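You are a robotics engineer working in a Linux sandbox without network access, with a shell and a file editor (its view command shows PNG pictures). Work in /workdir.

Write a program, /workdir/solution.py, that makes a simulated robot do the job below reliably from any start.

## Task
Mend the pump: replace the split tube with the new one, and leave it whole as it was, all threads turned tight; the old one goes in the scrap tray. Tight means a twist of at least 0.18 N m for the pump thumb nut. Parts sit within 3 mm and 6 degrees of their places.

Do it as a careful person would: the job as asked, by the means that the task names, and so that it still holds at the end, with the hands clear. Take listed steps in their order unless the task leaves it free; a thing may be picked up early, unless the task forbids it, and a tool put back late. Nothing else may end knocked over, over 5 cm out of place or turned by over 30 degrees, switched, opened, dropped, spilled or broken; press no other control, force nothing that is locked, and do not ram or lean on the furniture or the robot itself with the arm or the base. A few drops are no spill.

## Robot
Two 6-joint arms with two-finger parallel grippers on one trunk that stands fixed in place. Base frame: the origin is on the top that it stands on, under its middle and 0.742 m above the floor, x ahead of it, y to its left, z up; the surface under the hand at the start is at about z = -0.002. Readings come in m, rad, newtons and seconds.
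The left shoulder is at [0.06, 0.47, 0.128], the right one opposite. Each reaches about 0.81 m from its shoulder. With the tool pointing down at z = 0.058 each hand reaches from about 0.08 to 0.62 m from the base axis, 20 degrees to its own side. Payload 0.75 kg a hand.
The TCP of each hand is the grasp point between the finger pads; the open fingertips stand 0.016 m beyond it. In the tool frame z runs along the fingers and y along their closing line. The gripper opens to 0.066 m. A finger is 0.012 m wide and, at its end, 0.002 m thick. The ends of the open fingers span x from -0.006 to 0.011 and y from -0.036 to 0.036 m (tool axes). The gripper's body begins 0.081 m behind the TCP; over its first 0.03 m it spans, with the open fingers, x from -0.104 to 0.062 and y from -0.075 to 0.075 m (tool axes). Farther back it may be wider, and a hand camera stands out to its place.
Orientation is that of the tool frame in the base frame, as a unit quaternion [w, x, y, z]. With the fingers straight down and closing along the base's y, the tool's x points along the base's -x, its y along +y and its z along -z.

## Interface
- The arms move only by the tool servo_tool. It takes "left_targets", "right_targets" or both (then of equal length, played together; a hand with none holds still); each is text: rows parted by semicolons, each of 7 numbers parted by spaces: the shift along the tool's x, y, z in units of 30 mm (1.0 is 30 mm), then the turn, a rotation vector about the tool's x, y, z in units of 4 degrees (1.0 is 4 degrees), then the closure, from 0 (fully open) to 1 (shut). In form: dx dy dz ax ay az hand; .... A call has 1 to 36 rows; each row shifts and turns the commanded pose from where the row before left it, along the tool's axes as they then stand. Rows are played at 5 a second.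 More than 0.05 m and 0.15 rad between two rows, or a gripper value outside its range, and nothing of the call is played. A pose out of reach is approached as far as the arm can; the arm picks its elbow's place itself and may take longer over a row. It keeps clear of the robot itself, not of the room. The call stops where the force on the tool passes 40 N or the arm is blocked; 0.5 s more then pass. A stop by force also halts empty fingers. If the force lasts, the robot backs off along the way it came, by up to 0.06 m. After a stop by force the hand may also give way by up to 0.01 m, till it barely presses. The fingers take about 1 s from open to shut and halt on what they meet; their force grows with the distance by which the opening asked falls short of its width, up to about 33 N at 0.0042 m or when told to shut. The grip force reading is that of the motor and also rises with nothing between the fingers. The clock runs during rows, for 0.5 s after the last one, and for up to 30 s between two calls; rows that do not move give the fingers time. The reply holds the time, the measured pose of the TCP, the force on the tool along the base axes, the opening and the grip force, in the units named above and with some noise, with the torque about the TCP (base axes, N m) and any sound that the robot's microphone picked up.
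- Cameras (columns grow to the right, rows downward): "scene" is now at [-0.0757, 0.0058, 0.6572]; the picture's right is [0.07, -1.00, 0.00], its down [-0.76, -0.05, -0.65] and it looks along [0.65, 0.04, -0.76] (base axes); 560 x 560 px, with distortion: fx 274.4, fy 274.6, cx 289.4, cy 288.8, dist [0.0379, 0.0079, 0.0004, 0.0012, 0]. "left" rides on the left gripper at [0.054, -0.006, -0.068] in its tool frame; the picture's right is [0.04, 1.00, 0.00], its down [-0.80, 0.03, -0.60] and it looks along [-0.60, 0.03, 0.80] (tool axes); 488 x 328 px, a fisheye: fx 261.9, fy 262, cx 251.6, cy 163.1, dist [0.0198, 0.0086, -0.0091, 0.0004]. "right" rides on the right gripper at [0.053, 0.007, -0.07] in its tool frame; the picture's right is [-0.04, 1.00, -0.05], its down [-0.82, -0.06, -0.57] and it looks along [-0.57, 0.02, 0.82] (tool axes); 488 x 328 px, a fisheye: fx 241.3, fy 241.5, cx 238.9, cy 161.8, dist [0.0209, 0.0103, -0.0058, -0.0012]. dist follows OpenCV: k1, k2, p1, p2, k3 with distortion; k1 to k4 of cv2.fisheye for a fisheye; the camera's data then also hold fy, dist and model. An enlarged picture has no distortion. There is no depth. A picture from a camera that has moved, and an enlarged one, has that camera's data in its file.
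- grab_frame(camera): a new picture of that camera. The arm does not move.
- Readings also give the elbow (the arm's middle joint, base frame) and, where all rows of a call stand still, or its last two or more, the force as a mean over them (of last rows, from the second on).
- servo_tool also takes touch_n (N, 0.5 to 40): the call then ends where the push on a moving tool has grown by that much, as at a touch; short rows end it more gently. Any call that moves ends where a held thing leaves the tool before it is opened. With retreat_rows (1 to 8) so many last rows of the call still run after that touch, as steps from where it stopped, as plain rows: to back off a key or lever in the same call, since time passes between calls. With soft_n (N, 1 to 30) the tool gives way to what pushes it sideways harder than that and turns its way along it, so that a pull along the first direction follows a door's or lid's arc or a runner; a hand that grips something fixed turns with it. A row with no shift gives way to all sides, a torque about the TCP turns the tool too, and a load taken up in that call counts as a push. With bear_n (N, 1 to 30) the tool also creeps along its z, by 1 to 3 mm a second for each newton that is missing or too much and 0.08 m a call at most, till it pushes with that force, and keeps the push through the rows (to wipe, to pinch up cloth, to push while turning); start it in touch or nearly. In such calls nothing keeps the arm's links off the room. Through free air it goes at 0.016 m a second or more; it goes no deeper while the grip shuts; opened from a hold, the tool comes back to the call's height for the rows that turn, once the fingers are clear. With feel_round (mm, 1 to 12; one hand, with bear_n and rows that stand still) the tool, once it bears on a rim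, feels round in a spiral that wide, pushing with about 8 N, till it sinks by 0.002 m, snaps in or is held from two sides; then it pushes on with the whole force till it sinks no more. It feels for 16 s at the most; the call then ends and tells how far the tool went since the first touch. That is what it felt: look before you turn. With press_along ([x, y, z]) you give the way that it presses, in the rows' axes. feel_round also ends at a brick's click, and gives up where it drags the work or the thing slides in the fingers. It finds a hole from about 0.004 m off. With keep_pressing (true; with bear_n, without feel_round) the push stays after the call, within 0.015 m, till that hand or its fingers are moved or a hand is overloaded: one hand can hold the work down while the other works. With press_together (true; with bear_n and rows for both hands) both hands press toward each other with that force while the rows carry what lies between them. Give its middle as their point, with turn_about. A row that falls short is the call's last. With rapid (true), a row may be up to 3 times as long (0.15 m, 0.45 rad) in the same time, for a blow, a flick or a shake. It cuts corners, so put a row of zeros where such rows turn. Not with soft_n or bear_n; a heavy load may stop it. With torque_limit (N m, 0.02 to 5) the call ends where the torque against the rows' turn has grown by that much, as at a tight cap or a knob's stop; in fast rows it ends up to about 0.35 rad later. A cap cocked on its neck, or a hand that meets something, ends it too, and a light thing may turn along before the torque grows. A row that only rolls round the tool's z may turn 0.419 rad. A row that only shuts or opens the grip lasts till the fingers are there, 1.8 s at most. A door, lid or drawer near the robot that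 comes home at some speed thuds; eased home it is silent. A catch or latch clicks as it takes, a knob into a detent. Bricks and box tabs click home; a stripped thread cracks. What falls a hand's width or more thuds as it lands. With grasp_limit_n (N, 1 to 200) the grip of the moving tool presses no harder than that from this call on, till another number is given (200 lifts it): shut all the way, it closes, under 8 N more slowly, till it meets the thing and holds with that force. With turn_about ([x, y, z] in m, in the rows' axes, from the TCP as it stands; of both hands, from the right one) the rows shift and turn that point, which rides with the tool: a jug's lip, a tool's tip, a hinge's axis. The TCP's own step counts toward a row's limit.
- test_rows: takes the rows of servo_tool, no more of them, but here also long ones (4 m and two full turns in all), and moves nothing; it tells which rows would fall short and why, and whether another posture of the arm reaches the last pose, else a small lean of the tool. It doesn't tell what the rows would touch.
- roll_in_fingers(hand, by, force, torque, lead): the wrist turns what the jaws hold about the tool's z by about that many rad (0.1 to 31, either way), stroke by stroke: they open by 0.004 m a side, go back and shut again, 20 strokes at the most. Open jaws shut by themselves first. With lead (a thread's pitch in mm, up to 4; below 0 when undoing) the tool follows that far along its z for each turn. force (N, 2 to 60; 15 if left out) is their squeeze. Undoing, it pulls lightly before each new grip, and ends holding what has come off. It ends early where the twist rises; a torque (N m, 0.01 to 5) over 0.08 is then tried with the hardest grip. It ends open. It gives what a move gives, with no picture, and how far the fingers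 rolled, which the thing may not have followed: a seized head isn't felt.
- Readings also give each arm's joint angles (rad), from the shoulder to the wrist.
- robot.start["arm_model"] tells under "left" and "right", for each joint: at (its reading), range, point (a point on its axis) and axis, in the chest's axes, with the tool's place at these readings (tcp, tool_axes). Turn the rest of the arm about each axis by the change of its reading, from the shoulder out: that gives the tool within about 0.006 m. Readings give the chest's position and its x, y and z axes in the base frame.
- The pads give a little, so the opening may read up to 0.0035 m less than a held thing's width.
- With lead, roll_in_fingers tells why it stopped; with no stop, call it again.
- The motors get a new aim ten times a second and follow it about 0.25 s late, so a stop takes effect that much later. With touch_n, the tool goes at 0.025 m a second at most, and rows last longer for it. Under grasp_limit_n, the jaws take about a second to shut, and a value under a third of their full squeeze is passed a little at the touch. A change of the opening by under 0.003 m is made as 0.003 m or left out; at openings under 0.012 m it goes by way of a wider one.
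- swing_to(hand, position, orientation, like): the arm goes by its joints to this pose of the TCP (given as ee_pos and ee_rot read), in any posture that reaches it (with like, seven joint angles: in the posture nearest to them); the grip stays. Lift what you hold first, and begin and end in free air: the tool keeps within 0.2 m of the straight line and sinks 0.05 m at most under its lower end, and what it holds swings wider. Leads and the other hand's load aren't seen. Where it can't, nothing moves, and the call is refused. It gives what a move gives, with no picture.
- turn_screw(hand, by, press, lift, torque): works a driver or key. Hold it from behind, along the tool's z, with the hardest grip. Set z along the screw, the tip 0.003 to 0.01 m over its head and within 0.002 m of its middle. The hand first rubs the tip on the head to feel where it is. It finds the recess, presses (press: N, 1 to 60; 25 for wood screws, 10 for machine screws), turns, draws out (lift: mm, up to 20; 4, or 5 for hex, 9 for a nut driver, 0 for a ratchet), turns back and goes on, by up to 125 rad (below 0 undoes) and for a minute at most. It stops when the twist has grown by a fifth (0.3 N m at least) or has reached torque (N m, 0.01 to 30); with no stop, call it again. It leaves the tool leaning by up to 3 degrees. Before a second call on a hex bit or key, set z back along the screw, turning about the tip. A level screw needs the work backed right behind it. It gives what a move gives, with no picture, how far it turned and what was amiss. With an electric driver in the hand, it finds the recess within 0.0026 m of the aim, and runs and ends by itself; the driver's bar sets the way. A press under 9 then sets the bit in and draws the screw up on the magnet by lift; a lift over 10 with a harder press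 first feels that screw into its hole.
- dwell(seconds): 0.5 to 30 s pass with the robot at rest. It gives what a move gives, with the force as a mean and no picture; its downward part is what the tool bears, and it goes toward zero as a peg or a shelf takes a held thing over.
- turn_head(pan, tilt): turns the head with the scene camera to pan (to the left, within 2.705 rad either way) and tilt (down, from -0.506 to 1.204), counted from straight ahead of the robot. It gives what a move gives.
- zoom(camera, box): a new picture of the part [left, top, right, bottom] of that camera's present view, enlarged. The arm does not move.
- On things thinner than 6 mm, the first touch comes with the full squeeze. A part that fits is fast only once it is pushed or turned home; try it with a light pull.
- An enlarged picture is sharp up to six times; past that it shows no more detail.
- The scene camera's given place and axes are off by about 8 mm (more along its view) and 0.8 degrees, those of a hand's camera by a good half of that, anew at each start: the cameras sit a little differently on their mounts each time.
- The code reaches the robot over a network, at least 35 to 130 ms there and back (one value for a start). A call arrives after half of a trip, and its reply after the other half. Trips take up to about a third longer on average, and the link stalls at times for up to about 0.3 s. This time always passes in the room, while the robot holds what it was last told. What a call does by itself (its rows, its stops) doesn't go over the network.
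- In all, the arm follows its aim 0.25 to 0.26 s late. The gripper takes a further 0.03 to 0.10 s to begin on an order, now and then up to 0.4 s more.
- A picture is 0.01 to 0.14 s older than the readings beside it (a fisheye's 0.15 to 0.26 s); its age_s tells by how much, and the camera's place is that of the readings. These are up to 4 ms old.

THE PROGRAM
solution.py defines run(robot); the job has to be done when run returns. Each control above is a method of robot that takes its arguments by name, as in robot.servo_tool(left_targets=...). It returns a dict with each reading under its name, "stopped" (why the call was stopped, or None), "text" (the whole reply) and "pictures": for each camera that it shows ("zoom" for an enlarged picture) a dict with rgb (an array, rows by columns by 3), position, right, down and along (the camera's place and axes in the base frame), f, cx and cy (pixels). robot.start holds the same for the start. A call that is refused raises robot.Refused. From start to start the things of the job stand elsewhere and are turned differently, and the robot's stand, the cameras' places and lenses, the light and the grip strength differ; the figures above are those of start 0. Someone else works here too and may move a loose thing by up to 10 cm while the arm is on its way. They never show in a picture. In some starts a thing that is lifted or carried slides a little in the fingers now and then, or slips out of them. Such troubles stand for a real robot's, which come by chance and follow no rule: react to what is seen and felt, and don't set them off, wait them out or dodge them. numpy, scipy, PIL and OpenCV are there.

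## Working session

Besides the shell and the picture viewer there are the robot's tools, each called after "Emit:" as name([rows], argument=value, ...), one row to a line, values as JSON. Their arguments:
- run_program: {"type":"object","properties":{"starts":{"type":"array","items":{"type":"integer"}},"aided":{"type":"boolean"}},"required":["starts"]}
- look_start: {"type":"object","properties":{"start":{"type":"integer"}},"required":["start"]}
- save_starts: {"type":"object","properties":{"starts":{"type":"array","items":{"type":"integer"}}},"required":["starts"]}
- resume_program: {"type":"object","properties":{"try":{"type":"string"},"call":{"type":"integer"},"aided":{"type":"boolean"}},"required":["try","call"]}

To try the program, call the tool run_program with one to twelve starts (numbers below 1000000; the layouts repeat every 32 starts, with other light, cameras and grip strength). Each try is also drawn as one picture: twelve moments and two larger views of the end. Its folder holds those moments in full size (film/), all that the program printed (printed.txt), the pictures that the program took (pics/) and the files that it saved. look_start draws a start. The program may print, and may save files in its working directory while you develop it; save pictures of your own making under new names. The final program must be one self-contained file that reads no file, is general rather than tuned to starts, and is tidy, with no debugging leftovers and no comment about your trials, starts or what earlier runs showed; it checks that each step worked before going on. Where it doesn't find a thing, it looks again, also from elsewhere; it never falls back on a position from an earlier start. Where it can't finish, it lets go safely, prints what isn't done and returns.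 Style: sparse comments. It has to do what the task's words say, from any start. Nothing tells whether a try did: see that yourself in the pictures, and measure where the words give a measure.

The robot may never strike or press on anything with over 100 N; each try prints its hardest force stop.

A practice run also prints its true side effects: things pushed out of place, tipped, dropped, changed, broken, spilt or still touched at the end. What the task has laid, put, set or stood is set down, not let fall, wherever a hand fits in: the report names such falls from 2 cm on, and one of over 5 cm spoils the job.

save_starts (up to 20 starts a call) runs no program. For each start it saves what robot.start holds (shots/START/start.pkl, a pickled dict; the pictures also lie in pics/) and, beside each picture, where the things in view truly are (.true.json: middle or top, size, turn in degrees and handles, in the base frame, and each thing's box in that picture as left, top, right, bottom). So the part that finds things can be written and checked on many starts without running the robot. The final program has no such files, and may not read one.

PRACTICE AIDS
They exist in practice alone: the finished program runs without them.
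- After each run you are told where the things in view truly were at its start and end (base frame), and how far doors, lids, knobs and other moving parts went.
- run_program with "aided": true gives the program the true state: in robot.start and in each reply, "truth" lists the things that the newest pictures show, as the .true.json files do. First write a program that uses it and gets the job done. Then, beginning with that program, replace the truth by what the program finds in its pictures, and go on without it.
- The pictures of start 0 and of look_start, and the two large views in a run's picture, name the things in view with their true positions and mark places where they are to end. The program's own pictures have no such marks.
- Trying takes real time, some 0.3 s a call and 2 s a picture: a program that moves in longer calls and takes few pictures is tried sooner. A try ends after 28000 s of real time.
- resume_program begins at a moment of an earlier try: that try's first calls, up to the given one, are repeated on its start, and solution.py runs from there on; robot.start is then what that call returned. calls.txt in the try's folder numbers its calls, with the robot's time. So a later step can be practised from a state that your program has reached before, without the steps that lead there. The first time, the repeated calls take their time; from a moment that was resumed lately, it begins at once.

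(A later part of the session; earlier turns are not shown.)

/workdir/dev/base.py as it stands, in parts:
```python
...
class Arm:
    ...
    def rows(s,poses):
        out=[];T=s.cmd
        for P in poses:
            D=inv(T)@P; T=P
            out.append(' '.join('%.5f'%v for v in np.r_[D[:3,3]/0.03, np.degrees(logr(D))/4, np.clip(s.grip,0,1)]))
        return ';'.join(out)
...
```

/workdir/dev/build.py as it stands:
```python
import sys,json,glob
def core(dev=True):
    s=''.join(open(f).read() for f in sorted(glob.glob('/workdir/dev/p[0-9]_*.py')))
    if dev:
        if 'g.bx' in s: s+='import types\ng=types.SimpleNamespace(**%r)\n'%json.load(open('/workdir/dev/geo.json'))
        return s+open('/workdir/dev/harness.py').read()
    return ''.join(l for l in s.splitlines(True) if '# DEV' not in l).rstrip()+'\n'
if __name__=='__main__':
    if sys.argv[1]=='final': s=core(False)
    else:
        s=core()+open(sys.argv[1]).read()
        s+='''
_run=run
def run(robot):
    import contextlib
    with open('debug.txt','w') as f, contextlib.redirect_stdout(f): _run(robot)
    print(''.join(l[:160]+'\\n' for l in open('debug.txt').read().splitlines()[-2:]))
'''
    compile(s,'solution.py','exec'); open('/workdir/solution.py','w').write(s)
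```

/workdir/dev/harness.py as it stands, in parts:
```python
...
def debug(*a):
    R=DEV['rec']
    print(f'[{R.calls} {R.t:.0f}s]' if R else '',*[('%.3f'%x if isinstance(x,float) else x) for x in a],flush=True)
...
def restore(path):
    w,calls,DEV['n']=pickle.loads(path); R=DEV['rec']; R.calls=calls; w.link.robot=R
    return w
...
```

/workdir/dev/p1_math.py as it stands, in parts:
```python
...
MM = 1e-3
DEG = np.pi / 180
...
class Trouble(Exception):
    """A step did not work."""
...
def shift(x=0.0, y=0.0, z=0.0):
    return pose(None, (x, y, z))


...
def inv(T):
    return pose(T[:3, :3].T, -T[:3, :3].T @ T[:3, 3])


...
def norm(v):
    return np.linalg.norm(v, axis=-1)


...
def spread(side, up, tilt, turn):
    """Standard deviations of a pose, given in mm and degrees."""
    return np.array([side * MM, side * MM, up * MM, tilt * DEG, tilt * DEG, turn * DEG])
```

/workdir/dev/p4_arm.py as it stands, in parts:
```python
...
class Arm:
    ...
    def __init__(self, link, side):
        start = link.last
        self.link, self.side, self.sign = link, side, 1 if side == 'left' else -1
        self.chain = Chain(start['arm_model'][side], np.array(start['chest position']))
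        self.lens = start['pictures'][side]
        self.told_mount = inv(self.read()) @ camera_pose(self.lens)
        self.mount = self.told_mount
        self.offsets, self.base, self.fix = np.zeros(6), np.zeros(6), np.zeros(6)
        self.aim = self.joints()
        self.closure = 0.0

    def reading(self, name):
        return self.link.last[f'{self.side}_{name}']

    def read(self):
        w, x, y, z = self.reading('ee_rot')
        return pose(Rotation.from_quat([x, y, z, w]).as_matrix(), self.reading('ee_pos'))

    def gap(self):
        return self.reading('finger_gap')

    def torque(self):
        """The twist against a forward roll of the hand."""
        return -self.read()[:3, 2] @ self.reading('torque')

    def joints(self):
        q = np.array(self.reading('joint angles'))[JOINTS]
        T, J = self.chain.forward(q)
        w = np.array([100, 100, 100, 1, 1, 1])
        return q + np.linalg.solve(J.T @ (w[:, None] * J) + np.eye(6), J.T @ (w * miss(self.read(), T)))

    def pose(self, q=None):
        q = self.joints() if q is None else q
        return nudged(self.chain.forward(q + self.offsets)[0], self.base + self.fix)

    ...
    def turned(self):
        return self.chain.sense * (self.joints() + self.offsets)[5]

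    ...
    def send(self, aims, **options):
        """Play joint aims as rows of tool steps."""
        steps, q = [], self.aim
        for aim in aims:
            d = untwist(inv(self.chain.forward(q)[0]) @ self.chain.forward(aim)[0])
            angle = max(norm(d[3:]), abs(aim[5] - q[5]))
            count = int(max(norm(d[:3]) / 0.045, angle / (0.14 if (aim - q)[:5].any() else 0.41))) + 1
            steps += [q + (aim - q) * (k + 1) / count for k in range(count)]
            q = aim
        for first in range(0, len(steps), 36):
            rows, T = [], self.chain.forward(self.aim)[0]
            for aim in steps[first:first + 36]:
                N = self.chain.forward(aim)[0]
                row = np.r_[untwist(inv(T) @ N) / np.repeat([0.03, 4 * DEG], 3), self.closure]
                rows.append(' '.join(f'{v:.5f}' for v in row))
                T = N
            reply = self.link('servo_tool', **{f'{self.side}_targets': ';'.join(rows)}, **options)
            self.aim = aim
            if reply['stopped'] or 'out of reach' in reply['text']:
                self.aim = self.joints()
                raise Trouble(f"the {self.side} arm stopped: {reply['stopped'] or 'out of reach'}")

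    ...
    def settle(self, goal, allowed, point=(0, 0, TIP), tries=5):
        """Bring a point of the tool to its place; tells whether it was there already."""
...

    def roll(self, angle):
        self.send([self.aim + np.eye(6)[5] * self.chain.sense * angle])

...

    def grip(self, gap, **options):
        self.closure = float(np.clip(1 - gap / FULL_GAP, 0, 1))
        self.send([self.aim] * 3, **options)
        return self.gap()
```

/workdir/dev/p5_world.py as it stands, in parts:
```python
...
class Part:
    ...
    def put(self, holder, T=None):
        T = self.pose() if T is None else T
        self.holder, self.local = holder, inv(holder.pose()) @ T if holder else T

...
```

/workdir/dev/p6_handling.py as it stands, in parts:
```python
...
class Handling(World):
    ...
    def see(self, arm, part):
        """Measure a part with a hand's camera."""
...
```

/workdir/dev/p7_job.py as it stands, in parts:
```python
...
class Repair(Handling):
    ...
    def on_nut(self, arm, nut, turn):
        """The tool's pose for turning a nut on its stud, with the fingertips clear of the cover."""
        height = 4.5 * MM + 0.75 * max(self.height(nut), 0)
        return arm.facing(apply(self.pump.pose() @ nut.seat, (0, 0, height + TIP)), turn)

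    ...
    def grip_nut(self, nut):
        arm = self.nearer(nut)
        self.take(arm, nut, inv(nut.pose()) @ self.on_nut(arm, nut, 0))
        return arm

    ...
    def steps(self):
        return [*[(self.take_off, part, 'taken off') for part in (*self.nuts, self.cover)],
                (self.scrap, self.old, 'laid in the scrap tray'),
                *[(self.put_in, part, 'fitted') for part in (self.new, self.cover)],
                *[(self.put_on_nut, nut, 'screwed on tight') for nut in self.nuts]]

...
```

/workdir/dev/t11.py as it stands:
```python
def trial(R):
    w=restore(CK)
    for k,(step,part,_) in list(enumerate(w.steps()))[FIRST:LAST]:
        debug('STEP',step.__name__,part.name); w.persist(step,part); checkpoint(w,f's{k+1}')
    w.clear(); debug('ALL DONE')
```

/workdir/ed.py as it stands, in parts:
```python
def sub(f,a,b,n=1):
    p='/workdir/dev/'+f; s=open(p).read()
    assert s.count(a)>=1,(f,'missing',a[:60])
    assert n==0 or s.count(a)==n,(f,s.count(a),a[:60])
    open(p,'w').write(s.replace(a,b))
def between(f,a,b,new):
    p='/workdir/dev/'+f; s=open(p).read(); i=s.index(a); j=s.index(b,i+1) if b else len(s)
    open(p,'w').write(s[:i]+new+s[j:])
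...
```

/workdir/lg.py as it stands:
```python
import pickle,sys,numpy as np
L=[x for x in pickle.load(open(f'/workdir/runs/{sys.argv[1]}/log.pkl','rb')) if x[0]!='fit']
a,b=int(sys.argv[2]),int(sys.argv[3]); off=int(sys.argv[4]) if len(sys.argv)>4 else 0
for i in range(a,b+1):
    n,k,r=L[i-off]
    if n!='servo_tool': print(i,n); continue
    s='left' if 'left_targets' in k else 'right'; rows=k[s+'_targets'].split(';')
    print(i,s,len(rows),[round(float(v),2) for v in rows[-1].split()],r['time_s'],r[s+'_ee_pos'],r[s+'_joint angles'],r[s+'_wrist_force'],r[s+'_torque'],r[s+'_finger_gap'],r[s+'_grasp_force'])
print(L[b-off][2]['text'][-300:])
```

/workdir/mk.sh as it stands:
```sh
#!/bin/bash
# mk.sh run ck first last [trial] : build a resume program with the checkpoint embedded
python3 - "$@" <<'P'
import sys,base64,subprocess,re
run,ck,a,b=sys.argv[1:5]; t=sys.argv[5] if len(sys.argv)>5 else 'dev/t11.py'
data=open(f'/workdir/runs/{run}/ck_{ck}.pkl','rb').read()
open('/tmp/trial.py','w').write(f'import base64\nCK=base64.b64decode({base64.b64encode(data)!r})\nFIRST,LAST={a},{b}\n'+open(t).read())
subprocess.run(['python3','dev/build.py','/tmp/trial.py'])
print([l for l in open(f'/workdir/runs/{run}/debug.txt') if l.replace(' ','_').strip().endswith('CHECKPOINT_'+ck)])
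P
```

```bash
cd /workdir && grep -l "roll_in_fingers" runs/*/solution.py; grep -h "roll_in_fingers" runs/*/calls.txt | head -20; grep -h "roll_in" runs/*/debug.txt runs/*/printed.txt 2>/dev/null | cut -c1-250 | head -20; ls runs
```

```text
runs/008_start0/solution.py
42 135.3 s roll_in_fingers
44 166.7 s roll_in_fingers
[42 135s] REPLY roll_in_fingers {'fingers rolled': -1.152, 'strokes': 4}
[44 167s] STOPPED roll_in_fingers the arm has no room for the strokes
[44 167s] REPLY roll_in_fingers {'fingers rolled': -0.733, 'strokes': 3}
002_start0
003_start0
004_start0
005_start0
006_start0
006_start15
006_start2
006_start5
006_start6
006_start8
007_start0
007_start8
008_start0
009_start0
010_start0
011_start0
012_start0
012_start2
012_start5
012_start8
013_start0
013_start5
014_start0
014_start2
014_start5
015_start1
015_start13
015_start3
015_start4
016_start0
016_start13
016_start3
016_start4
017_start0
017_start13
017_start3
017_start4
018_start0
019_start0
019_start1
019_start13
019_start3
019_start4
019_start8
```

```bash
cd /workdir && W=200 ./d 019_start4 | awk '/take_off right nut/{f=1} f' | grep -B25 -A6 "94 N" | grep -v TRUTH | head -50
```

```text
[107 180s] STEP take_off right nut
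[109 183s] fit 41 right 0.73 cam [0.4 -0.4 0.2 0 0 0.1] pump 0.60 [-0.1 -0.1 0 0 0 -0.2] right nut 0.89 [-0.1 0 -0.2 0 0 0.1] cover 0.88 split tube 0.71 
[109 183s] fit 42 right 0.73 cam [0.3 -0.4 0.2 0 0 0.1] pump 0.60 [-0.1 -0.1 0 0 0 -0.2] right nut 0.89 [-0.1 0 -0.2 0 0 0.1] cover 0.88 split tube 0.71 
[111 186s] fit 43 right 0.71 cam [-0.2 -0.5 0.3 0 0 0] pump 0.62 [-0.1 0.1 0 0 0 0] right nut 0.89 [-0.1 -0.1 -0.3 0 0 -0.1] cover 0.78 split tube 0.61 
[111 186s] fit 44 right 0.71 cam [-0.2 -0.5 0.3 0 0 0] pump 0.63 [-0.1 0.1 0 0 0 0] right nut 0.90 [-0.1 -0.1 -0.3 0 0 0] cover 0.78 split tube 0.61 
[112 190s] settle [1.2 -1.3 -1 0 0.4 -0.1] [-6.8 4.2 4.3 5.6 -4.4 -6.4]
[113 192s] settle [-0.6 -0.4 0.4 0.2 0.7 -0.1] [-5.6 2.9 3.6 7.2 -1 -5]
[114 193s] took right nut 0.025 [-0.2 -0.4 0.7 0.2 0.6 -0.2]
[115 194s] STOPPED servo_tool stopped in row 2 (right hand): the force on the tool passed its limit at 94 N (the readings are from after the stop); the commanded pose is now the measured one
[115 194s] REPLY servo_tool {'stops so far': '1, the hardest at 94 N', 'stopped in row 2 (right hand)': 'the force on the tool passed its limit at 94 N (the readings are from after the stop); the comm
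Setback: the right arm stopped: stopped in row 2 (right hand): the force on the tool passed its limit at 94 N (the readings are from after the stop); the commanded pose is now the measured one.
[115 194s] CHECKPOINT trouble115
[116 196s] REPLY servo_tool {'stops so far': '1, the hardest at 94 N'}
[117 198s] REPLY servo_tool {'stops so far': '1, the hardest at 94 N'}
[118 198s] fit 45 scene 0.64 cam [0 0 -0.2 0 0 0] pump 0.76 [-15.4 4.6 0 0 0 -0.4] cover 0.46 right nut 0.77 split tube 0.47 
[119 201s] REPLY servo_tool {'stops so far': '1, the hardest at 94 N'}
[120 201s] fit 46 right 0.65 cam [-0.2 -0.8 -0.6 0.4 0 0] pump 0.65 [-0.2 0 0 0 0 -0.1] right nut 0.94 [0.1 0 -0.4 0 0 9.5] cover 0.51 split tube 0.46 
[120 201s] fit 47 right 0.65 cam [-0.2 -0.8 -0.6 0.4 0 0] pump 0.65 [-0.2 0 0 0 0 -0.1] right nut 0.94 [0.1 0 -0.4 0 0 9.5] cover 0.51 split tube 0.48 
[121 204s] REPLY servo_tool {'stops so far': '1, the hardest at 94 N'}
[122 204s] fit 48 scene 0.10 cam [0 -0.1 0.1 -0.1 0 0] left nut 0.10 [0.8 0 0 0 0 -0.1]
[122 204s] fit 49 scene 0.91 cam [0 0 5.4 0 0 0] left nut 0.91 [8.5 -6.3 0 0 0 0.6]
[122 204s] fit 50 scene 0.90 cam [0 0 5.3 0 0 0] left nut 0.90 [6.6 -8.3 0 0 0 -13.9]
[123 204s] fit 51 scene 0.05 cam [0 -0.1 0 -0.1 0 -0.1] new tube 0.05 [0.7 -0.3 0 0 0 1.7]
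[123 204s] fit 52 scene 0.82 cam [0 0 1.3 0 0 0] new tube 0.82 [9.8 -6.4 0 0 0 -0.1]
[124 204s] fit 53 scene 0.29 cam [-0.2 0 0.4 -0.2 -0.3 -0.1] scrap tray 0.29 [0.2 -1.8 0 0 0 -0.4]
[124 204s] fit 54 scene 0.62 cam [0 0 5.8 0 0 0] scrap tray 0.62 [8.1 -1.3 0 0 0 -0.4]
[124 204s] ERR pump [-2.3 -0.9 4] yaw 0
[124 204s] ERR cover [-2.2 -1 1.8] yaw 0
[124 204s] ERR left nut [2.9 -2.5 1.1] yaw 46
[124 204s] ERR right nut [-1 -1 1.6] yaw -105
[124 204s] ERR split tube [-2.1 -0.6 2.5] yaw 0
[124 204s] ERR new tube [-2.5 -1.5 4.5] yaw 1
[124 204s] ERR scrap tray [2 -0.7 4.8] yaw 1
[125 208s] REPLY servo_tool {'stops so far': '1, the hardest at 94 N'}
[126 208s] fit 55 right 0.70 cam [-0.7 -1.1 0.4 0.6 0 0] pump 0.58 [-0.3 0.2 0 0 0 0] right nut 0.87 [0.1 -0.4 -0.3 0 0 0.2] cover 0.80 split tube 0.71 
[126 208s] fit 56 right 0.70 cam [-0.7 -1.2 0.4 0.6 0 0] pump 0.58 [-0.3 0.2 0 0 0 0] right nut 0.87 [0.1 -0.5 -0.3 0 0 0.2] cover 0.80 split tube 0.71 
[127 211s] REPLY servo_tool {'stops so far': '1, the hardest at 94 N'}
[128 211s] fit 57 right 0.64 cam [-0.6 -0.9 0.7 0.6 -0.1 0] pump 0.52 [-0.3 0.2 0 0 0 0] right nut 0.88 [0.1 -0.1 0.3 0 0 -0.3] cover 0.67 split tube 0.62 
[128 211s] fit 58 right 0.63 cam [-0.6 -0.9 0.7 0.6 -0.1 0] pump 0.53 [-0.3 0.2 0 0 0 0] right nut 0.86 [0.1 -0.2 0.3 0 0 -0.2] cover 0.66 split tube 0.62 
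[129 215s] REPLY servo_tool {'stops so far': '1, the hardest at 94 N'}
[129 215s] settle [-4.1 -0.5 -1.4 -0.5 0.4 0.5] [6.1 2.8 7.5 2.8 0.5 -3.9]
[130 216s] REPLY servo_tool {'stops so far': '1, the hardest at 94 N'}
[130 216s] settle [-2.1 -0.5 0.5 -0.3 -0.2 0.3] [6.4 0.6 7.7 5 4.3 -7.2]
[131 218s] REPLY servo_tool {'stops so far': '1, the hardest at 94 N'}
[131 218s] settle [0.4 -0.5 0.4 -0.3 -0.9 -0.1] [6.3 0.6 6.8 -0.2 4.4 -3.2]
[132 220s] REPLY servo_tool {'stops so far': '1, the hardest at 94 N'}
[132 220s] took right nut 0.025 [-0.3 -0.3 0.4 -0.3 -0.7 -0.1]
[133 222s] REPLY servo_tool {'stops so far': '1, the hardest at 94 N'}
[134 222s] fit 59 right 0.54 cam [0.9 0.2 0.7 0.2 0 -0.6] pump 0.67 [0.1 -0.2 0 0 0 0.8] right nut 0.75 [0.2 -0.1 0.6 0 0 6.7] cover 0.43 split tube 0.38 
[134 222s] fit 60 right 0.53 cam [0.8 0.2 0.7 0.3 -0.1 -0.6] pump 0.62 [0.1 -0.2 0 0 0 0.8] right nut 0.76 [0.2 -0.1 0.7 0 0 6.8] cover 0.46 split tube 0.37 
```

```bash
cd /workdir && python3 lg.py 019_start4 112 117; python3 - <<'P'
import pickle,numpy as np
for s in (0,1,3,4,8,13):
    L=[x for x in pickle.load(open(f'/workdir/runs/019_start{s}/log.pkl','rb')) if x[0]!='fit']
    prev=None;out=[]
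    for i,(n,k,r) in enumerate(L):
        for t in r.get('truth',[]):
            if t['name']=='detergent pump' and 'centre' in t:
                c=np.r_[np.array(t['centre'][:2])*1e3,t['yaw']]
                if prev is None: prev=c; first=c
                if np.abs(c-prev).max()>=1.9: out.append(f"{i}:{np.round(c-prev).astype(int).tolist()}".replace(' ','')); prev=c
    print(s,' '.join(out),'total',prev-first)
P
```

```text
112 right 10 [-0.02, -0.03, -0.0, 0.06, -0.05, -0.08, 0.39] 189.7 [0.2743, -0.1078, 0.107] [1.021, 0.269, 0.0, 1.625, 0.035, 1.253, -0.077] [-2.4, -2.6, 0.9] [0.05, -0.08, 0.02] 0.0399 0.0
113 right 6 [-0.02, -0.03, -0.0, 0.06, -0.05, -0.08, 0.39] 191.6 [0.276, -0.1087, 0.1055] [1.019, 0.271, 0.0, 1.625, 0.028, 1.251, -0.075] [1.5, 2.2, 2.3] [-0.07, 0.15, -0.06] 0.0399 0.1
114 right 3 [0.0, 0.0, 0.0, 0.0, 0.0, 0.0, 1.0] 193.3 [0.2758, -0.1087, 0.1053] [1.019, 0.271, 0.0, 1.627, 0.03, 1.25, -0.077] [0.9, 3.5, 2.5] [-0.06, -0.07, -0.04] 0.0246 33.1
115 right 7 [-0.0, 0.0, -0.0, 0.0, -0.0, -5.67, 1.0] 194.3 [0.2733, -0.1106, 0.1055] [1.021, 0.267, 0.0, 1.632, 0.03, 1.257, -0.127] [-2.4, -2.6, 2.2] [0.02, -0.06, 0.11] 0.0 26.1
116 right 3 [0.0, 0.0, 0.0, 0.0, 0.0, 0.0, 0.7] 195.8 [0.2737, -0.1102, 0.1055] [1.021, 0.267, 0.0, 1.632, 0.03, 1.253, -0.124] [-2.6, -4.4, -0.4] [-0.01, 0.12, 0.04] 0.0201 0.0
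117 right 9 [0.0, 0.0, 0.0, 0.0, 0.0, 0.0, 0.7] 198.3 [0.2695, -0.3343, 0.2157] [0.538, -0.363, 0.0, 1.981, 0.047, 1.52, -0.082] [4.5, 4.6, 3.0] [-0.01, -0.12, -0.08] 0.0201 0.0
981, 0.047, 1.52, -0.082]
right_elbow: [0.016, -0.4958, 0.4302]
right joints allow a turn about the tool's z of: [3.142, -2.967]
chest position: [0.0, -0.0001, 0.1279]
chest axes: [[1.0, 0.0, 0.0], [0.0, 1.0, 0.0], [0.0, 0.0, 1.0]]
head pan, tilt: [-0.325, 1.094]
stops so far: 1, the hardest at 94 N
0 493:[-4,5,0] 494:[0,-2,0] 509:[-6,6,0] 595:[-6,14,0] 596:[-13,10,-1] 598:[-8,5,0] 615:[1,-2,0] total [-36.  36.  -1.]
1 438:[-6,6,0] 455:[-6,3,1] 471:[-9,5,1] 488:[-3,-2,1] 505:[-1,-2,0] total [-25.  10.   3.]
3 445:[-3,5,0] 446:[0,-2,0] 479:[-2,1,1] total [-5.  4.  1.]
4 115:[6,16,0] 448:[-2,-11,0] 466:[-1,-8,0] 575:[0,-2,0] 592:[0,-4,0] total [ 3. -9.  0.]
8 443:[-1,2,0] 445:[1,-2,0] 559:[-9,15,0] 560:[-11,8,-1] 561:[-7,4,0] total [-27.  27.  -1.]
13 469:[-7,7,0] 487:[-7,5,1] 504:[-5,1,1] 521:[-8,2,1] 538:[-6,1,1] total [-33.  16.   4.]
```

```bash
cd /workdir && python3 - <<'P'
import pickle,numpy as np
from scipy.spatial.transform import Rotation as Ro
def show(run,a,b):
    L=[x for x in pickle.load(open(f'/workdir/runs/{run}/log.pkl','rb')) if x[0]!='fit']
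    for i in range(a,b+1):
        n,k,r=L[i]
        if n!='servo_tool': continue
        s='left' if 'left_targets' in k else 'right'; rows=k[s+'_targets'].split(';')
        tcp=np.array(r[s+'_ee_pos']); nuts=[t for t in r.get('truth',[]) if t['name']=='pump thumb nut']
        t=min(nuts,key=lambda t:np.linalg.norm(tcp-t['centre'])) if nuts else None
        print(i,len(rows),'q6 %.2f'%r[s+'_joint angles'][6],'Tz %.2f'%r[s+'_torque'][2],'gap %.1f'%(r[s+'_finger_gap']*1e3),r[s+'_grasp_force'],np.round(tcp*1e3,1),t and (t['centre'],t['yaw']))
show('019_start0',588,599); print(); show('019_start0',655,675)
P
```

```text
588 6 q6 -2.83 Tz 0.04 gap 33.9 0.0 [317.7 -16.2 103.1] ([0.315, -0.02, 0.096], -59.0)
589 3 q6 -2.83 Tz 0.07 gap 25.1 9.0 [317.9 -16.5 103.2] ([0.315, -0.02, 0.096], -59.0)
590 1 q6 -2.83 Tz 0.05 gap 25.1 8.4 [317.9 -16.5 103.3] ([0.315, -0.02, 0.096], -59.0)
591 14 q6 2.85 Tz 0.12 gap 25.1 8.8 [318.6 -16.6 101.7] ([0.315, -0.02, 0.095], -24.0)
593 1 q6 2.85 Tz 0.07 gap 25.1 9.0 [318.5 -16.6 101.7] ([0.315, -0.02, 0.095], -24.0)
594 3 q6 2.85 Tz 0.07 gap 34.1 0.1 [319.1 -15.4 101.5] ([0.315, -0.02, 0.095], -24.0)
595 14 q6 -2.83 Tz -0.06 gap 33.1 0.1 [341.2 -29.1  99.3] ([0.307, -0.007, 0.095], -14.0)
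596 6 q6 -2.88 Tz 0.05 gap 33.0 0.1 [324.3 -20.6  98.1] ([0.294, 0.003, 0.096], -20.0)
597 6 q6 -2.88 Tz -0.03 gap 33.0 0.0 [323.6 -20.3  98.4] ([0.293, 0.004, 0.097], -22.0)
598 6 q6 -2.89 Tz -0.01 gap 33.4 0.0 [314.7 -15.6  99.6] ([0.285, 0.009, 0.098], -25.0)
599 3 q6 -2.89 Tz 0.05 gap 0.0 25.5 [298.8  -7.1 103.6] ([0.286, 0.007, 0.095], -27.0)

655 3 q6 2.85 Tz 0.04 gap 25.1 9.0 [288.4  17.2 105.3] ([0.286, 0.007, 0.09], 86.0)
656 14 q6 -2.83 Tz 0.25 gap 25.4 9.7 [288.5  15.9 106.4] ([0.286, 0.007, 0.09], 80.0)
658 3 q6 -2.84 Tz 0.11 gap 34.2 0.1 [288.9  16.5 106.4] ([0.286, 0.007, 0.09], 80.0)
659 10 q6 0.99 Tz -0.11 gap 34.2 0.1 [287.9  16.3 106.7] ([0.286, 0.007, 0.09], 80.0)
660 1 q6 0.97 Tz 0.12 gap 34.2 0.1 [288.6  15.4 106.5] ([0.286, 0.007, 0.09], 80.0)
661 1 q6 0.93 Tz 0.12 gap 34.2 0.1 [288.   16.5 106.3] ([0.286, 0.007, 0.09], 80.0)
662 1 q6 0.89 Tz 0.12 gap 34.2 0.1 [289.2  14.9 106.6] ([0.286, 0.007, 0.09], 80.0)
663 1 q6 0.85 Tz 0.09 gap 34.2 0.0 [288.9  15.6 105.9] ([0.286, 0.007, 0.09], 80.0)
664 1 q6 0.81 Tz 0.09 gap 34.2 0.2 [288.2  16.8 105.9] ([0.286, 0.007, 0.09], 80.0)
665 3 q6 0.81 Tz 0.11 gap 34.2 0.1 [288.2  16.8 105.9] ([0.286, 0.007, 0.09], 80.0)
666 1 q6 0.71 Tz 0.10 gap 34.2 0.0 [289.2  16.  105.9] ([0.286, 0.007, 0.09], 80.0)
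667 6 q6 0.70 Tz -0.01 gap 34.2 0.0 [288.1  16.6 105.7] ([0.286, 0.007, 0.09], 80.0)
668 3 q6 0.70 Tz 0.01 gap 24.3 33.1 [288.1  16.4 105.7] ([0.286, 0.007, 0.09], 80.0)
669 1 q6 0.68 Tz 0.37 gap 24.3 33.3 [288.   16.4 105.7] ([0.286, 0.007, 0.09], 79.0)
670 1 q6 0.63 Tz 0.41 gap 24.3 33.0 [288.   16.4 105.8] ([0.286, 0.007, 0.09], 76.0)
671 1 q6 0.59 Tz 0.46 gap 24.3 33.3 [287.9  16.4 105.9] ([0.286, 0.007, 0.09], 74.0)
672 1 q6 0.56 Tz 0.46 gap 24.3 33.7 [287.9  16.5 105.9] ([0.286, 0.007, 0.09], 72.0)
673 1 q6 0.56 Tz 0.36 gap 24.3 33.5 [287.9  16.5 105.9] ([0.286, 0.007, 0.09], 72.0)
674 3 q6 0.54 Tz 0.07 gap 39.4 0.1 [287.7  16.9 105.9] ([0.286, 0.007, 0.09], 72.0)
675 1 q6 0.54 Tz 0.03 gap 39.4 0.1 [287.4  17.  106.2] ([0.286, 0.007, 0.09], 72.0)
```

```bash
cd /workdir && W=150 ./d 019_start0 | awk '/put_on_nut right/{f=1} f' | grep -E 'aligned|inserted|height|settle|lower' | sed -n '6,34p'; echo;  W=150 ./d 019_start8 | awk '/put_on_nut right/{f=1} f' | grep -E 'aligned|inserted|height|settle|lower' | tail -16
```

```text
[565 877s] settle [-0.3 -0.3 -0.3 0.1 -0.3 -0.1] [2.1 -2.5 23.6 0.7 -9.4 -8]
[566 877s] settle [-0.2 -0.2 -0.2 0 0 0] [2.1 -2.5 23.6 0.7 -9.4 -8]
[566 877s] aligned right nut [-0.1 0.2 19 0 0 150]
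[567 878s] lower 1.093 lag 6.646 xy [318 -17.9] F [-0.6, -3.1, 2.0]
[568 879s] lower 1.144 lag 7.497 xy [318.3 -17.9] F [-0.1, -1.9, 0.8]
[569 880s] lower 2.916 lag 6.577 xy [317.3 -18] F [-1.9, -3.7, 1.0]
[570 881s] lower 0.526 lag 8.048 xy [317.4 -18.2] F [-2.1, -5.8, 0.7]
[571 882s] lower 0.995 lag 9.049 xy [318.2 -17.8] F [-2.5, -6.1, 0.7]
[572 882s] inserted right nut [0.8 0.1 12.7 -0.9 0 149.4]
[575 889s] lower 1.695 lag 5.612 xy [318.4 -17.6] F [4.0, 4.0, 3.0]
[576 890s] lower 0.841 lag 7.771 xy [318.6 -17.4] F [1.8, 1.5, 3.4]
[577 891s] lower 0.200 lag 10.571 xy [318.6 -17.5] F [4.7, 8.3, 11.4]
[578 892s] lower -0.015 lag 13.587 xy [318.7 -17.3] F [3.7, 5.3, 13.7]
[579 892s] inserted right nut [0.5 0.4 5.7 -0.4 -0.4 150.1]
[582 895s] height 5.949 twist 0.119 lag 12.826 tips 7.252
[585 901s] settle [-0.4 -1.1 4.9 0 -1 0.3] [2.7 -5.6 27.2 0.9 -12 -22.3]
[586 903s] settle [0.8 1.2 4.8 0.7 -1.2 -0.4] [1.9 -12.5 27.8 2.5 -20 -15.4]
[587 904s] settle [0.8 0.9 5.9 0.7 -1.1 -0.4] [1.4 -19.2 24.7 3.1 -18.7 -11.6]
[592 912s] height 5.332 twist 0.118 lag 9.471 tips 2.006
[595 919s] settle [-22.4 13.6 9.3 1.4 -0.1 2.7] [43.9 -4.9 25.8 22.4 -16 -15.4]
[596 920s] settle [-4.7 3.7 8.7 -0.9 -4.3 0.2] [39 -17.8 26 25.3 -17.2 -11.2]
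[597 922s] settle [-3.9 3.1 8.1 -1.4 -5.1 0.5] [43.6 -28.3 26.2 28.9 -17.6 -14.8]
[612 951s] settle [0.1 0.3 -1.4 0 0.2 -0.1] [-1.7 1.8 8.4 3.1 -9 -3.6]
[616 956s] height 4.741 twist 0.119 lag 6.011 tips 9.197
[619 962s] settle [0.4 -0.2 -0.3 0.7 0.4 -0.1] [-1.2 -2.4 4.8 2.7 -6.5 10.6]
[623 968s] height 3.872 twist 0.100 lag 4.666 tips 7.572
[626 974s] settle [0.4 -0.2 0.9 0.5 0.2 -0.3] [-1.2 -2.2 3.8 2.6 -5.7 11.7]
[629 980s] height 2.978 twist 0.083 lag -0.430 tips 5.807
[631 985s] settle [0 1.4 0.9 0.8 0.2 -0.3] [-0.3 -3.3 4.4 -0.1 -1 4.6]

[530 800s] lower 3.822 lag 6.410 xy [258.1 -67.5] F [-0.7, 1.8, 5.8]
[531 800s] lower 0.076 lag 9.335 xy [258.1 -67.5] F [1.3, 4.0, 13.3]
[532 801s] lower -0.013 lag 12.348 xy [258.1 -67.4] F [1.1, 3.2, 14.6]
[533 801s] inserted right nut [-0.2 0.3 5.6 -0.8 0.4 149.6]
[536 804s] height 5.562 twist 0.143 lag 13.005 tips 8.352
[539 811s] settle [-1.6 -0.3 4 1 -2 0.5] [2.3 -7.7 26.8 6.6 -5.9 -15.4]
[540 812s] settle [0 0.1 4.8 1.1 -2.4 -0.6] [2.3 -13.7 23.5 4.7 -2.4 -2.4]
[541 814s] settle [0.2 1.5 4.8 1.4 -2.5 -0.2] [2.7 -21.3 23.6 6.2 -7.7 -2.3]
[546 822s] height 4.726 twist 0.124 lag 7.969 tips 2.796
[549 828s] settle [-2.7 0.9 8 1.4 -2.4 1] [9.2 -7.6 25.3 6.9 -3.8 -17.1]
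[550 830s] settle [-0.2 0.5 7.9 1.3 -3.1 -0.4] [9.4 -19.6 25.1 4.4 -3.6 -3.7]
[551 832s] settle [0 1.4 5.9 1.3 -3 -0.4] [9.6 -27.7 25.3 6.8 -7.8 1.4]
[556 840s] height 3.880 twist 0.173 lag 5.472 tips 0.377
[559 846s] settle [-22.3 11.9 9 1.9 -2 3.4] [54.1 -7.1 28.9 30.3 -4.6 -16.5]
[560 848s] settle [-5.4 5.4 8.1 0.3 -6.3 -0.3] [51.7 -20.7 28.7 34.8 -12.7 0.5]
[561 849s] settle [1.9 0.7 7.6 -0.5 -7.6 -0.3] [45.5 -32.9 29 31 -14.7 -2]
```

```bash
cd /workdir && grep -h "STOPPED" runs/*/debug.txt runs/*/printed.txt | sed -E 's/^\[[^]]*\]//; s/row [0-9]+/row N/' | sort | uniq -c | sort -rn | cut -c1-260 | head; cat ed.py; python3 - <<'P'
import pickle,numpy as np,glob
for f in sorted(glob.glob('/workdir/runs/019_start*/log.pkl')):
    L=[x for x in pickle.load(open(f,'rb')) if x[0]!='fit']; out=[]
    for i,(n,k,r) in enumerate(L):
        if n!='servo_tool': continue
        s='left' if 'left_targets' in k else 'right'; rows=k[s+'_targets'].split(';'); v=[float(x) for x in rows[-1].split()]
        p=L[i-1][2]
        if v[5]<-5 and v[6]==1 and p.get(s+'_grasp_force',0)>20:
            def nut(r):
                tcp=np.array(r[s+'_ee_pos']); return min([t for t in r['truth'] if t['name']=='pump thumb nut'],key=lambda t:np.linalg.norm(tcp-t['centre']))
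            d=np.degrees(r[s+'_joint angles'][6]-p[s+'_joint angles'][6]); 
            out.append(f"{i} grip {p[s+'_grasp_force']} gap {p[s+'_finger_gap']}->{r[s+'_finger_gap']} slip {(d-(nut(r)['yaw']-nut(p)['yaw'])+180)%360-180:.0f}")
    print(f.split('/')[-2],out)
P
```

```text
     18  STOPPED servo_tool stopped in row N (left hand): the held thing left the tool; the commanded pose is now the measured one
      6  STOPPED servo_tool stopped in row N (right hand): the held thing left the tool; the commanded pose is now the measured one
      2  STOPPED servo_tool stopped in row N (right hand): the torque grew by the amount asked; the commanded pose is now the measured one
      1  STOPPED servo_tool stopped in row N (right hand): the force on the tool passed its limit at 94 N (the readings are from after the stop); the commanded pose is now the measured one
      1  STOPPED roll_in_fingers the arm has no room for the strokes
def sub(f,a,b,n=1):
    p='/workdir/dev/'+f; s=open(p).read()
    assert s.count(a)>=1,(f,'missing',a[:60])
    assert n==0 or s.count(a)==n,(f,s.count(a),a[:60])
    open(p,'w').write(s.replace(a,b))
def between(f,a,b,new):
    p='/workdir/dev/'+f; s=open(p).read(); i=s.index(a); j=s.index(b,i+1) if b else len(s)
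    open(p,'w').write(s[:i]+new+s[j:])
M,V,S,A,W,H,J='p1_math.py p2_vision.py p3_shapes.py p4_arm.py p5_world.py p6_handling.py p7_job.py'.split()
019_start0 ['40 grip 33.3 gap 0.0245->0.0245 slip 0', '131 grip 32.7 gap 0.0243->0.0243 slip 38']
019_start1 ['39 grip 33.1 gap 0.0246->0.0246 slip -0', '121 grip 33.1 gap 0.0243->0.0243 slip 29']
019_start13 ['39 grip 30.9 gap 0.0262->0.0262 slip -0', '126 grip 31.2 gap 0.0262->0.0262 slip 36']
019_start3 ['39 grip 32.6 gap 0.0253->0.0253 slip -0', '121 grip 32.7 gap 0.0255->0.0255 slip 36']
019_start4 ['40 grip 33.7 gap 0.0246->0.0246 slip 46', '115 grip 33.1 gap 0.0246->0.0 slip -117', '133 grip 32.8 gap 0.0249->0.0249 slip 45']
019_start8 ['39 grip 31.9 gap 0.0259->0.0259 slip -0', '118 grip 31.9 gap 0.0259->0.0259 slip 36']
```

```bash
cd /workdir && cat > /tmp/e.py <<'P'
from ed import *
sub(A,'''        """Play joint aims as rows of tool steps."""''','''        """Play joint aims as rows of tool steps; tells whether a limit of torque ended them."""''')
sub(A,'''                self.aim = self.joints()
                raise Trouble(f"the {self.side} arm stopped: {reply['stopped'] or 'out of reach'}")
''','''                self.aim = self.joints()
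                if 'torque grew' in str(reply['stopped']):
                    return True
                raise Trouble(f"the {self.side} arm stopped: {reply['stopped'] or 'out of reach'}")
        return False
''')
between(A,'    def roll(self, angle):','    def grip(','''    def roll(self, angle, step=0.4, **options):
        count = int(abs(angle) / step) + 1
        angles = self.chain.sense * angle * np.arange(1, count + 1) / count
        return self.send(self.aim + np.outer(angles, np.eye(6)[5]), **options)

    def roll_to(self, angle, step=0.4, **options):
        return self.roll(angle - self.chain.sense * self.aim[5], step, **options)

''')
P
PYTHONPATH=. python3 /tmp/e.py; cat > dev/t12.py <<'P'
def trial(R):
    w=restore(CK); nut=w.nuts[1]
    def st(tag):
        tcp=arm.read()[:3,3]; t=min(R.fresh['pump thumb nut'],key=lambda t:norm(tcp-t['centre']))
        debug('X',tag,'q6 %.1f'%(arm.reading('joint angles')[6]/DEG),'T %.2f'%arm.torque(),'gap %.1f'%(arm.gap()*1e3),'yaw',t['yaw'],t['centre'],'tcp',tcp*1e3)
    def rel():
        w.see(arm,nut); debug('X in tool',(inv(arm.pose())@nut.pose())[:3,3]*1e3)
    def again(dx,h=4.5,turn=0):
        arm.aim=arm.joints(); arm.grip(0.036); arm.roll_to(turn); w.see(arm,nut)
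        arm.settle(shift(z=(h-4.5)*MM)@w.on_nut(arm,nut,arm.turned())@shift(-dx*MM),spread(0.5,1,3,30),tries=5); arm.grip(0,grasp_limit_n=200); rel(); st('gripped')
    arm=w.grip_nut(nut); nut.put(w.pump); rel(); st('start')
    for k in range(16):
        arm.roll(-0.035); st('loosen')
    for lim in (0.1,0.2,0.25,0.3):
        st('lim %.2f %s'%(lim,arm.roll(1.0,0.03,torque_limit=lim)))
    again(2.5,3.5)
    for lim in (0.2,0.3,0.35,0.4,0.45,0.5):
        st('lim %.2f %s'%(lim,arm.roll(0.6,0.03,torque_limit=lim)))
    for k in range(12):
        arm.roll(-0.06,0.02); st('loosen')
P
./mk.sh 019_start4 s1 0 0 dev/t12.py
```

```text
['[107 180s] CHECKPOINT s1\n']
```

Emit:
resume_program(try="019_start4", call=107, aided=true)

```text
start 4: the program ran to its end; ended at 261 s after 43 calls; force stops 0; side effects: the hand isn't clear of pump cover; picture: runs/020_start4/film.png
truly, at the start (base frame, m): pump rotor middle [0.285, -0.057, 0.07], turned -95.0 degrees; new tube middle [0.348, 0.08, 0.025], turned 103.0 degrees; pump cover middle [0.281, -0.057, 0.09], turned -95.0 degrees; pump thumb nut middle [0.286, -0.005, 0.092], turned -95.0 degrees; pump thumb nut middle [0.277, -0.109, 0.092], turned -95.0 degrees; split tube middle [0.264, -0.055, 0.077], turned -95.0 degrees; scrap tray top [0.255, -0.309, 0.014], turned 86.0 degrees; detergent pump middle [0.281, -0.057, 0.055], turned -95.0 degrees; detergent pump board middle [0.3, -0.058, 0.01], turned -95.0 degrees; scrap tray middle [0.255, -0.309, 0.022], turned 86.0 degrees; detergent pump leaflet middle [0.564, -0.041, 0.131], turned -95.0 degrees
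truly, at the end (base frame, m): pump rotor middle [0.287, -0.044, 0.07], turned -95.0 degrees; new tube middle [0.35, 0.092, 0.025], turned 103.0 degrees; pump cover middle [0.282, -0.044, 0.09], turned -95.0 degrees; pump thumb nut middle [0.243, -0.145, 0.017], turned 41.0 degrees; pump thumb nut middle [0.278, -0.096, 0.092], turned -115.0 degrees; split tube middle [0.266, -0.042, 0.077], turned -95.0 degrees; scrap tray top [0.257, -0.297, 0.014], turned 86.0 degrees; detergent pump middle [0.283, -0.044, 0.055], turned -95.0 degrees; detergent pump board middle [0.301, -0.046, 0.01], turned -95.0 degrees; scrap tray middle [0.257, -0.297, 0.022], turned 86.0 degrees; detergent pump leaflet middle [0.564, -0.041, 0.131], turned -95.0 degrees
<run_path>.Trouble: the right arm stopped: stopped in row 4 (right hand): the held thing left the tool; the commanded pose is now the measured one
[150 261s] real time 162 cpu 2
```

```bash
cd /workdir && W=130 ./d 020_start4 ' X |STOP' | grep -v "torque grew"
```

```text
[115 193s] X in tool [0.6 0.1 20.5]
[115 193s] X start q6 -4.4 T -0.05 gap 24.6 yaw -95.000 [0.277, -0.109, 0.092] tcp [275.7 -108.8 106]
[116 195s] X loosen q6 -5.7 T -0.23 gap 24.6 yaw -93.000 [0.277, -0.109, 0.092] tcp [275.7 -108.7 106]
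[117 196s] X loosen q6 -7.9 T -0.17 gap 24.6 yaw -91.000 [0.277, -0.109, 0.092] tcp [275.7 -108.7 106]
[118 196s] X loosen q6 -9.7 T -0.15 gap 24.6 yaw -89.000 [0.277, -0.109, 0.092] tcp [275.7 -108.7 106]
[119 197s] X loosen q6 -11.9 T -0.17 gap 24.6 yaw -87.000 [0.277, -0.109, 0.092] tcp [275.7 -108.7 106]
[120 198s] X loosen q6 -13.8 T -0.13 gap 24.6 yaw -85.000 [0.277, -0.109, 0.092] tcp [275.7 -108.6 106]
[121 199s] X loosen q6 -16.1 T -0.14 gap 24.6 yaw -83.000 [0.277, -0.109, 0.092] tcp [275.6 -108.6 106]
[122 200s] X loosen q6 -18.0 T -0.12 gap 24.6 yaw -81.000 [0.277, -0.109, 0.092] tcp [275.6 -108.6 106]
[123 201s] X loosen q6 -19.9 T -0.13 gap 24.6 yaw -79.000 [0.277, -0.109, 0.092] tcp [275.6 -108.6 106]
[124 202s] X loosen q6 -21.9 T -0.10 gap 24.6 yaw -77.000 [0.277, -0.109, 0.092] tcp [275.5 -108.6 105.9]
[125 203s] X loosen q6 -23.9 T -0.11 gap 24.6 yaw -75.000 [0.277, -0.109, 0.092] tcp [275.5 -108.6 105.9]
[126 203s] X loosen q6 -26.1 T -0.07 gap 24.6 yaw -73.000 [0.277, -0.109, 0.092] tcp [275.5 -108.5 105.9]
[127 204s] X loosen q6 -27.9 T -0.12 gap 24.6 yaw -71.000 [0.277, -0.109, 0.092] tcp [275.4 -108.5 105.9]
[128 205s] X loosen q6 -30.2 T -0.06 gap 24.6 yaw -69.000 [0.277, -0.109, 0.092] tcp [275.4 -108.5 105.9]
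[129 206s] X loosen q6 -32.1 T -0.12 gap 24.6 yaw -67.000 [0.277, -0.109, 0.092] tcp [275.4 -108.5 105.9]
[130 207s] X loosen q6 -34.0 T -0.07 gap 24.6 yaw -65.000 [0.277, -0.109, 0.092] tcp [275.4 -108.5 105.9]
[131 208s] X loosen q6 -36.1 T -0.12 gap 24.6 yaw -63.000 [0.277, -0.109, 0.092] tcp [275.3 -108.5 105.9]
[132 216s] X lim 0.10 True q6 -4.9 T -0.04 gap 24.6 yaw -94.000 [0.277, -0.109, 0.092] tcp [275.8 -109.1 105.8]
[133 219s] X lim 0.20 True q6 3.3 T -0.09 gap 24.6 yaw -102.000 [0.277, -0.109, 0.092] tcp [275.5 -109.3 105.6]
[134 222s] X lim 0.25 True q6 11.2 T -0.16 gap 24.6 yaw -106.000 [0.276, -0.109, 0.092] tcp [274.8 -109.6 105.5]
[135 224s] X lim 0.30 True q6 16.8 T -0.08 gap 24.6 yaw -109.000 [0.276, -0.109, 0.092] tcp [274.5 -109.8 105.4]
[143 234s] X in tool [2.5 0.1 20.2]
[143 234s] X gripped q6 0.9 T 0.09 gap 24.6 yaw -109.000 [0.276, -0.109, 0.092] tcp [276.3 -107.3 105.3]
[144 236s] X lim 0.20 True q6 3.2 T -0.27 gap 24.6 yaw -110.000 [0.276, -0.109, 0.092] tcp [276.3 -107.3 105.3]
[145 240s] X lim 0.30 True q6 18.8 T -0.07 gap 24.6 yaw -110.000 [0.276, -0.109, 0.092] tcp [277.1 -107.9 105.5]
[146 242s] X lim 0.35 True q6 21.8 T -0.34 gap 24.9 yaw -111.000 [0.276, -0.109, 0.092] tcp [277.2 -108 105.5]
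[147 249s] X lim 0.40 False q6 54.5 T 0.44 gap 24.6 yaw -115.000 [0.276, -0.109, 0.092] tcp [279.2 -109.9 105.4]
[148 254s] X lim 0.45 False q6 88.7 T 0.48 gap 24.3 yaw -116.000 [0.276, -0.109, 0.092] tcp [283.2 -115.9 105.3]
[149 259s] X lim 0.50 False q6 123.7 T 0.17 gap 17.4 yaw -115.000 [0.279, -0.101, 0.092] tcp [282.9 -118.8 105.4]
[150 261s] STOPPED servo_tool stopped in row 4 (right hand): the held thing left the tool; the commanded pose is now the measured 
```

```bash
cd /workdir && cat > sh.py <<'P'
import pickle,numpy as np,sys
def show(run,a,b,off=0):
    L=[x for x in pickle.load(open(f'/workdir/runs/{run}/log.pkl','rb')) if x[0]!='fit']
    for i in range(a,b+1):
        n,k,r=L[i-off]
        if n!='servo_tool': continue
        s='left' if 'left_targets' in k else 'right'; rows=k[s+'_targets'].split(';')
        tcp=np.array(r[s+'_ee_pos']); nuts=[t for t in r.get('truth',[]) if t['name']=='pump thumb nut']
        t=min(nuts,key=lambda t:np.linalg.norm(tcp-t['centre'])) if nuts else None
        print(i,len(rows),r['time_s'],'q6 %.2f'%r[s+'_joint angles'][6],'Tz %.2f'%r[s+'_torque'][2],'gap %.1f'%(r[s+'_finger_gap']*1e3),r[s+'_grasp_force'],np.round(tcp*1e3,1),t and (t['centre'],t['yaw'],t['tilt']))
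show(sys.argv[1],*map(int,sys.argv[2:]))
P
python3 sh.py 019_start4 113 117; W=170 ./d 017_start3 | grep -B8 STOPPED | grep -v "fit" | head; ls runs/019_start4/pics | sed -n 1,5p; ls runs/019_start4/pics | wc -l
```

```text
113 6 191.6 q6 -0.07 Tz -0.06 gap 39.9 0.1 [ 276.  -108.7  105.5] ([0.277, -0.109, 0.092], -95.0, 0)
114 3 193.3 q6 -0.08 Tz -0.04 gap 24.6 33.1 [ 275.8 -108.7  105.3] ([0.277, -0.109, 0.092], -94.0, 0)
115 7 194.3 q6 -0.13 Tz 0.11 gap 0.0 26.1 [ 273.3 -110.6  105.5] ([0.283, -0.093, 0.092], 20.0, 0)
116 3 195.8 q6 -0.12 Tz 0.04 gap 20.1 0.0 [ 273.7 -110.2  105.5] ([0.283, -0.093, 0.092], 20.0, 0)
117 9 198.3 q6 -0.08 Tz -0.08 gap 20.1 0.0 [ 269.5 -334.3  215.7] ([0.283, -0.093, 0.092], 20.0, 0)
[209 352s] TRUTH pump thumb nut [([0.236, 0.061, 0.017], -158.0, 0, [0.009, 0.024]), ([0.314, -0.091, 0.099], -162.0, 0, [0.092, 0.106])]
[211 357s] settle [-0.6 0.1 1.5 0.3 0.1 0] [0 -8.8 2.2 3.6 0 9.8]
[214 362s] height 5.069
[214 362s] TRUTH pump thumb nut [([0.236, 0.061, 0.017], -158.0, 0, [0.009, 0.024]), ([0.314, -0.091, 0.099], 166.0, 0, [0.092, 0.106])]
[216 363s] lifted 7.054 lag -7.014
[219 369s] settle [-0.4 -0.1 0.3 0 0.2 -0.9] [-0.2 -0.5 2.4 3 0.3 13.2]
[221 372s] STOPPED servo_tool stopped in row 8 (right hand): the held thing left the tool; the commanded pose is now the measured one
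000_left.json
000_left.png
000_right.json
000_right.png
000_scene.json
410
```

```bash
cd /workdir && cat > solution.py <<'P'
import numpy as np
def run(robot):
    def go(rows,**k):
        r=robot.servo_tool(right_targets=';'.join(rows),**k); s='right'
        tcp=np.array(r[s+'_ee_pos']); t=min([t for t in r['truth'] if t['name']=='pump thumb nut'],key=lambda t:np.linalg.norm(tcp-t['centre']))
        print('q6 %.2f'%r[s+'_joint angles'][6],r[s+'_torque'][2],r[s+'_finger_gap'],t['centre'],t['yaw'],(r['stopped'] or '')[28:80])
    for k in range(2): go(['0 0 0 0 0 -5.67 1'])
    go(['0 0 0 0 0 -5.67 1']*5)
P
```

```text
(no output)
```

Emit:
resume_program(try="019_start4", call=114, aided=true)

```text
start 4: the program ran to its end; ended at 197 s after 3 calls; force stops 0; side effects: pump nut1 is still touched; picture: runs/021_start4/film.png
truly, at the start (base frame, m): pump rotor middle [0.285, -0.057, 0.07], turned -95.0 degrees; new tube middle [0.348, 0.08, 0.025], turned 103.0 degrees; pump cover middle [0.281, -0.057, 0.09], turned -95.0 degrees; pump thumb nut middle [0.286, -0.005, 0.092], turned -95.0 degrees; pump thumb nut middle [0.277, -0.109, 0.092], turned -95.0 degrees; split tube middle [0.264, -0.055, 0.077], turned -95.0 degrees; scrap tray top [0.255, -0.309, 0.014], turned 86.0 degrees; detergent pump middle [0.281, -0.057, 0.055], turned -95.0 degrees; detergent pump board middle [0.3, -0.058, 0.01], turned -95.0 degrees; scrap tray middle [0.255, -0.309, 0.022], turned 86.0 degrees; detergent pump leaflet middle [0.564, -0.041, 0.131], turned -95.0 degrees
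truly, at the end (base frame, m): pump rotor middle [0.286, -0.057, 0.07], turned -94.0 degrees; new tube middle [0.348, 0.08, 0.025], turned 103.0 degrees; pump cover middle [0.281, -0.056, 0.09], turned -94.0 degrees; pump thumb nut middle [0.242, -0.157, 0.017], turned 41.0 degrees; pump thumb nut middle [0.277, -0.109, 0.092], turned 64.0 degrees; split tube middle [0.265, -0.055, 0.076], turned -94.0 degrees; scrap tray top [0.256, -0.309, 0.014], turned 86.0 degrees; detergent pump middle [0.281, -0.057, 0.055], turned -94.0 degrees; detergent pump board middle [0.3, -0.058, 0.01], turned -95.0 degrees; scrap tray middle [0.256, -0.309, 0.022], turned 86.0 degrees; detergent pump leaflet middle [0.564, -0.041, 0.131], turned -95.0 degrees
q6 -0.45 -0.11 0.0246 [0.277, -0.109, 0.092] -73.0 
q6 -0.85 -0.1 0.0246 [0.277, -0.109, 0.092] -50.0 
q6 -2.83 -0.06 0.0246 [0.277, -0.109, 0.092] 64.0
```

```bash
cd /workdir && python3 - <<'P'
import pickle
L=[x for x in pickle.load(open('/workdir/runs/019_start4/log.pkl','rb')) if x[0]!='fit']
rows=L[115][1]['right_targets']
s=open('solution.py').read(); s=s[:s.index("    for k in range(2)")]+"    go(%r.split(';')[:3])\n    go(%r.split(';')[:4])\n"%(rows,rows)
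open('solution.py','w').write(s)
P
```

```text
(no output)
```

Emit:
resume_program(try="019_start4", call=114, aided=true)

```text
start 4: the program ran to its end; ended at 196 s after 2 calls; force stops 0; side effects: pump nut1 is still touched; picture: runs/022_start4/film.png
truly, at the start (base frame, m): pump rotor middle [0.285, -0.057, 0.07], turned -95.0 degrees; new tube middle [0.348, 0.08, 0.025], turned 103.0 degrees; pump cover middle [0.281, -0.057, 0.09], turned -95.0 degrees; pump thumb nut middle [0.286, -0.005, 0.092], turned -95.0 degrees; pump thumb nut middle [0.277, -0.109, 0.092], turned -95.0 degrees; split tube middle [0.264, -0.055, 0.077], turned -95.0 degrees; scrap tray top [0.255, -0.309, 0.014], turned 86.0 degrees; detergent pump middle [0.281, -0.057, 0.055], turned -95.0 degrees; detergent pump board middle [0.3, -0.058, 0.01], turned -95.0 degrees; scrap tray middle [0.255, -0.309, 0.022], turned 86.0 degrees; detergent pump leaflet middle [0.564, -0.041, 0.131], turned -95.0 degrees
truly, at the end (base frame, m): pump rotor middle [0.286, -0.057, 0.07], turned -94.0 degrees; new tube middle [0.348, 0.08, 0.025], turned 103.0 degrees; pump cover middle [0.281, -0.056, 0.09], turned -94.0 degrees; pump thumb nut middle [0.242, -0.157, 0.017], turned 41.0 degrees; pump thumb nut middle [0.277, -0.109, 0.092], turned 64.0 degrees; split tube middle [0.265, -0.055, 0.076], turned -94.0 degrees; scrap tray top [0.256, -0.309, 0.014], turned 86.0 degrees; detergent pump middle [0.281, -0.057, 0.055], turned -94.0 degrees; detergent pump board middle [0.3, -0.058, 0.01], turned -95.0 degrees; scrap tray middle [0.256, -0.309, 0.022], turned 86.0 degrees; detergent pump leaflet middle [0.564, -0.041, 0.131], turned -95.0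 degrees
q6 -1.26 -0.15 0.0246 [0.277, -0.109, 0.092] -27.0 
q6 -2.83 -0.11 0.0246 [0.277, -0.109, 0.092] 64.0
```

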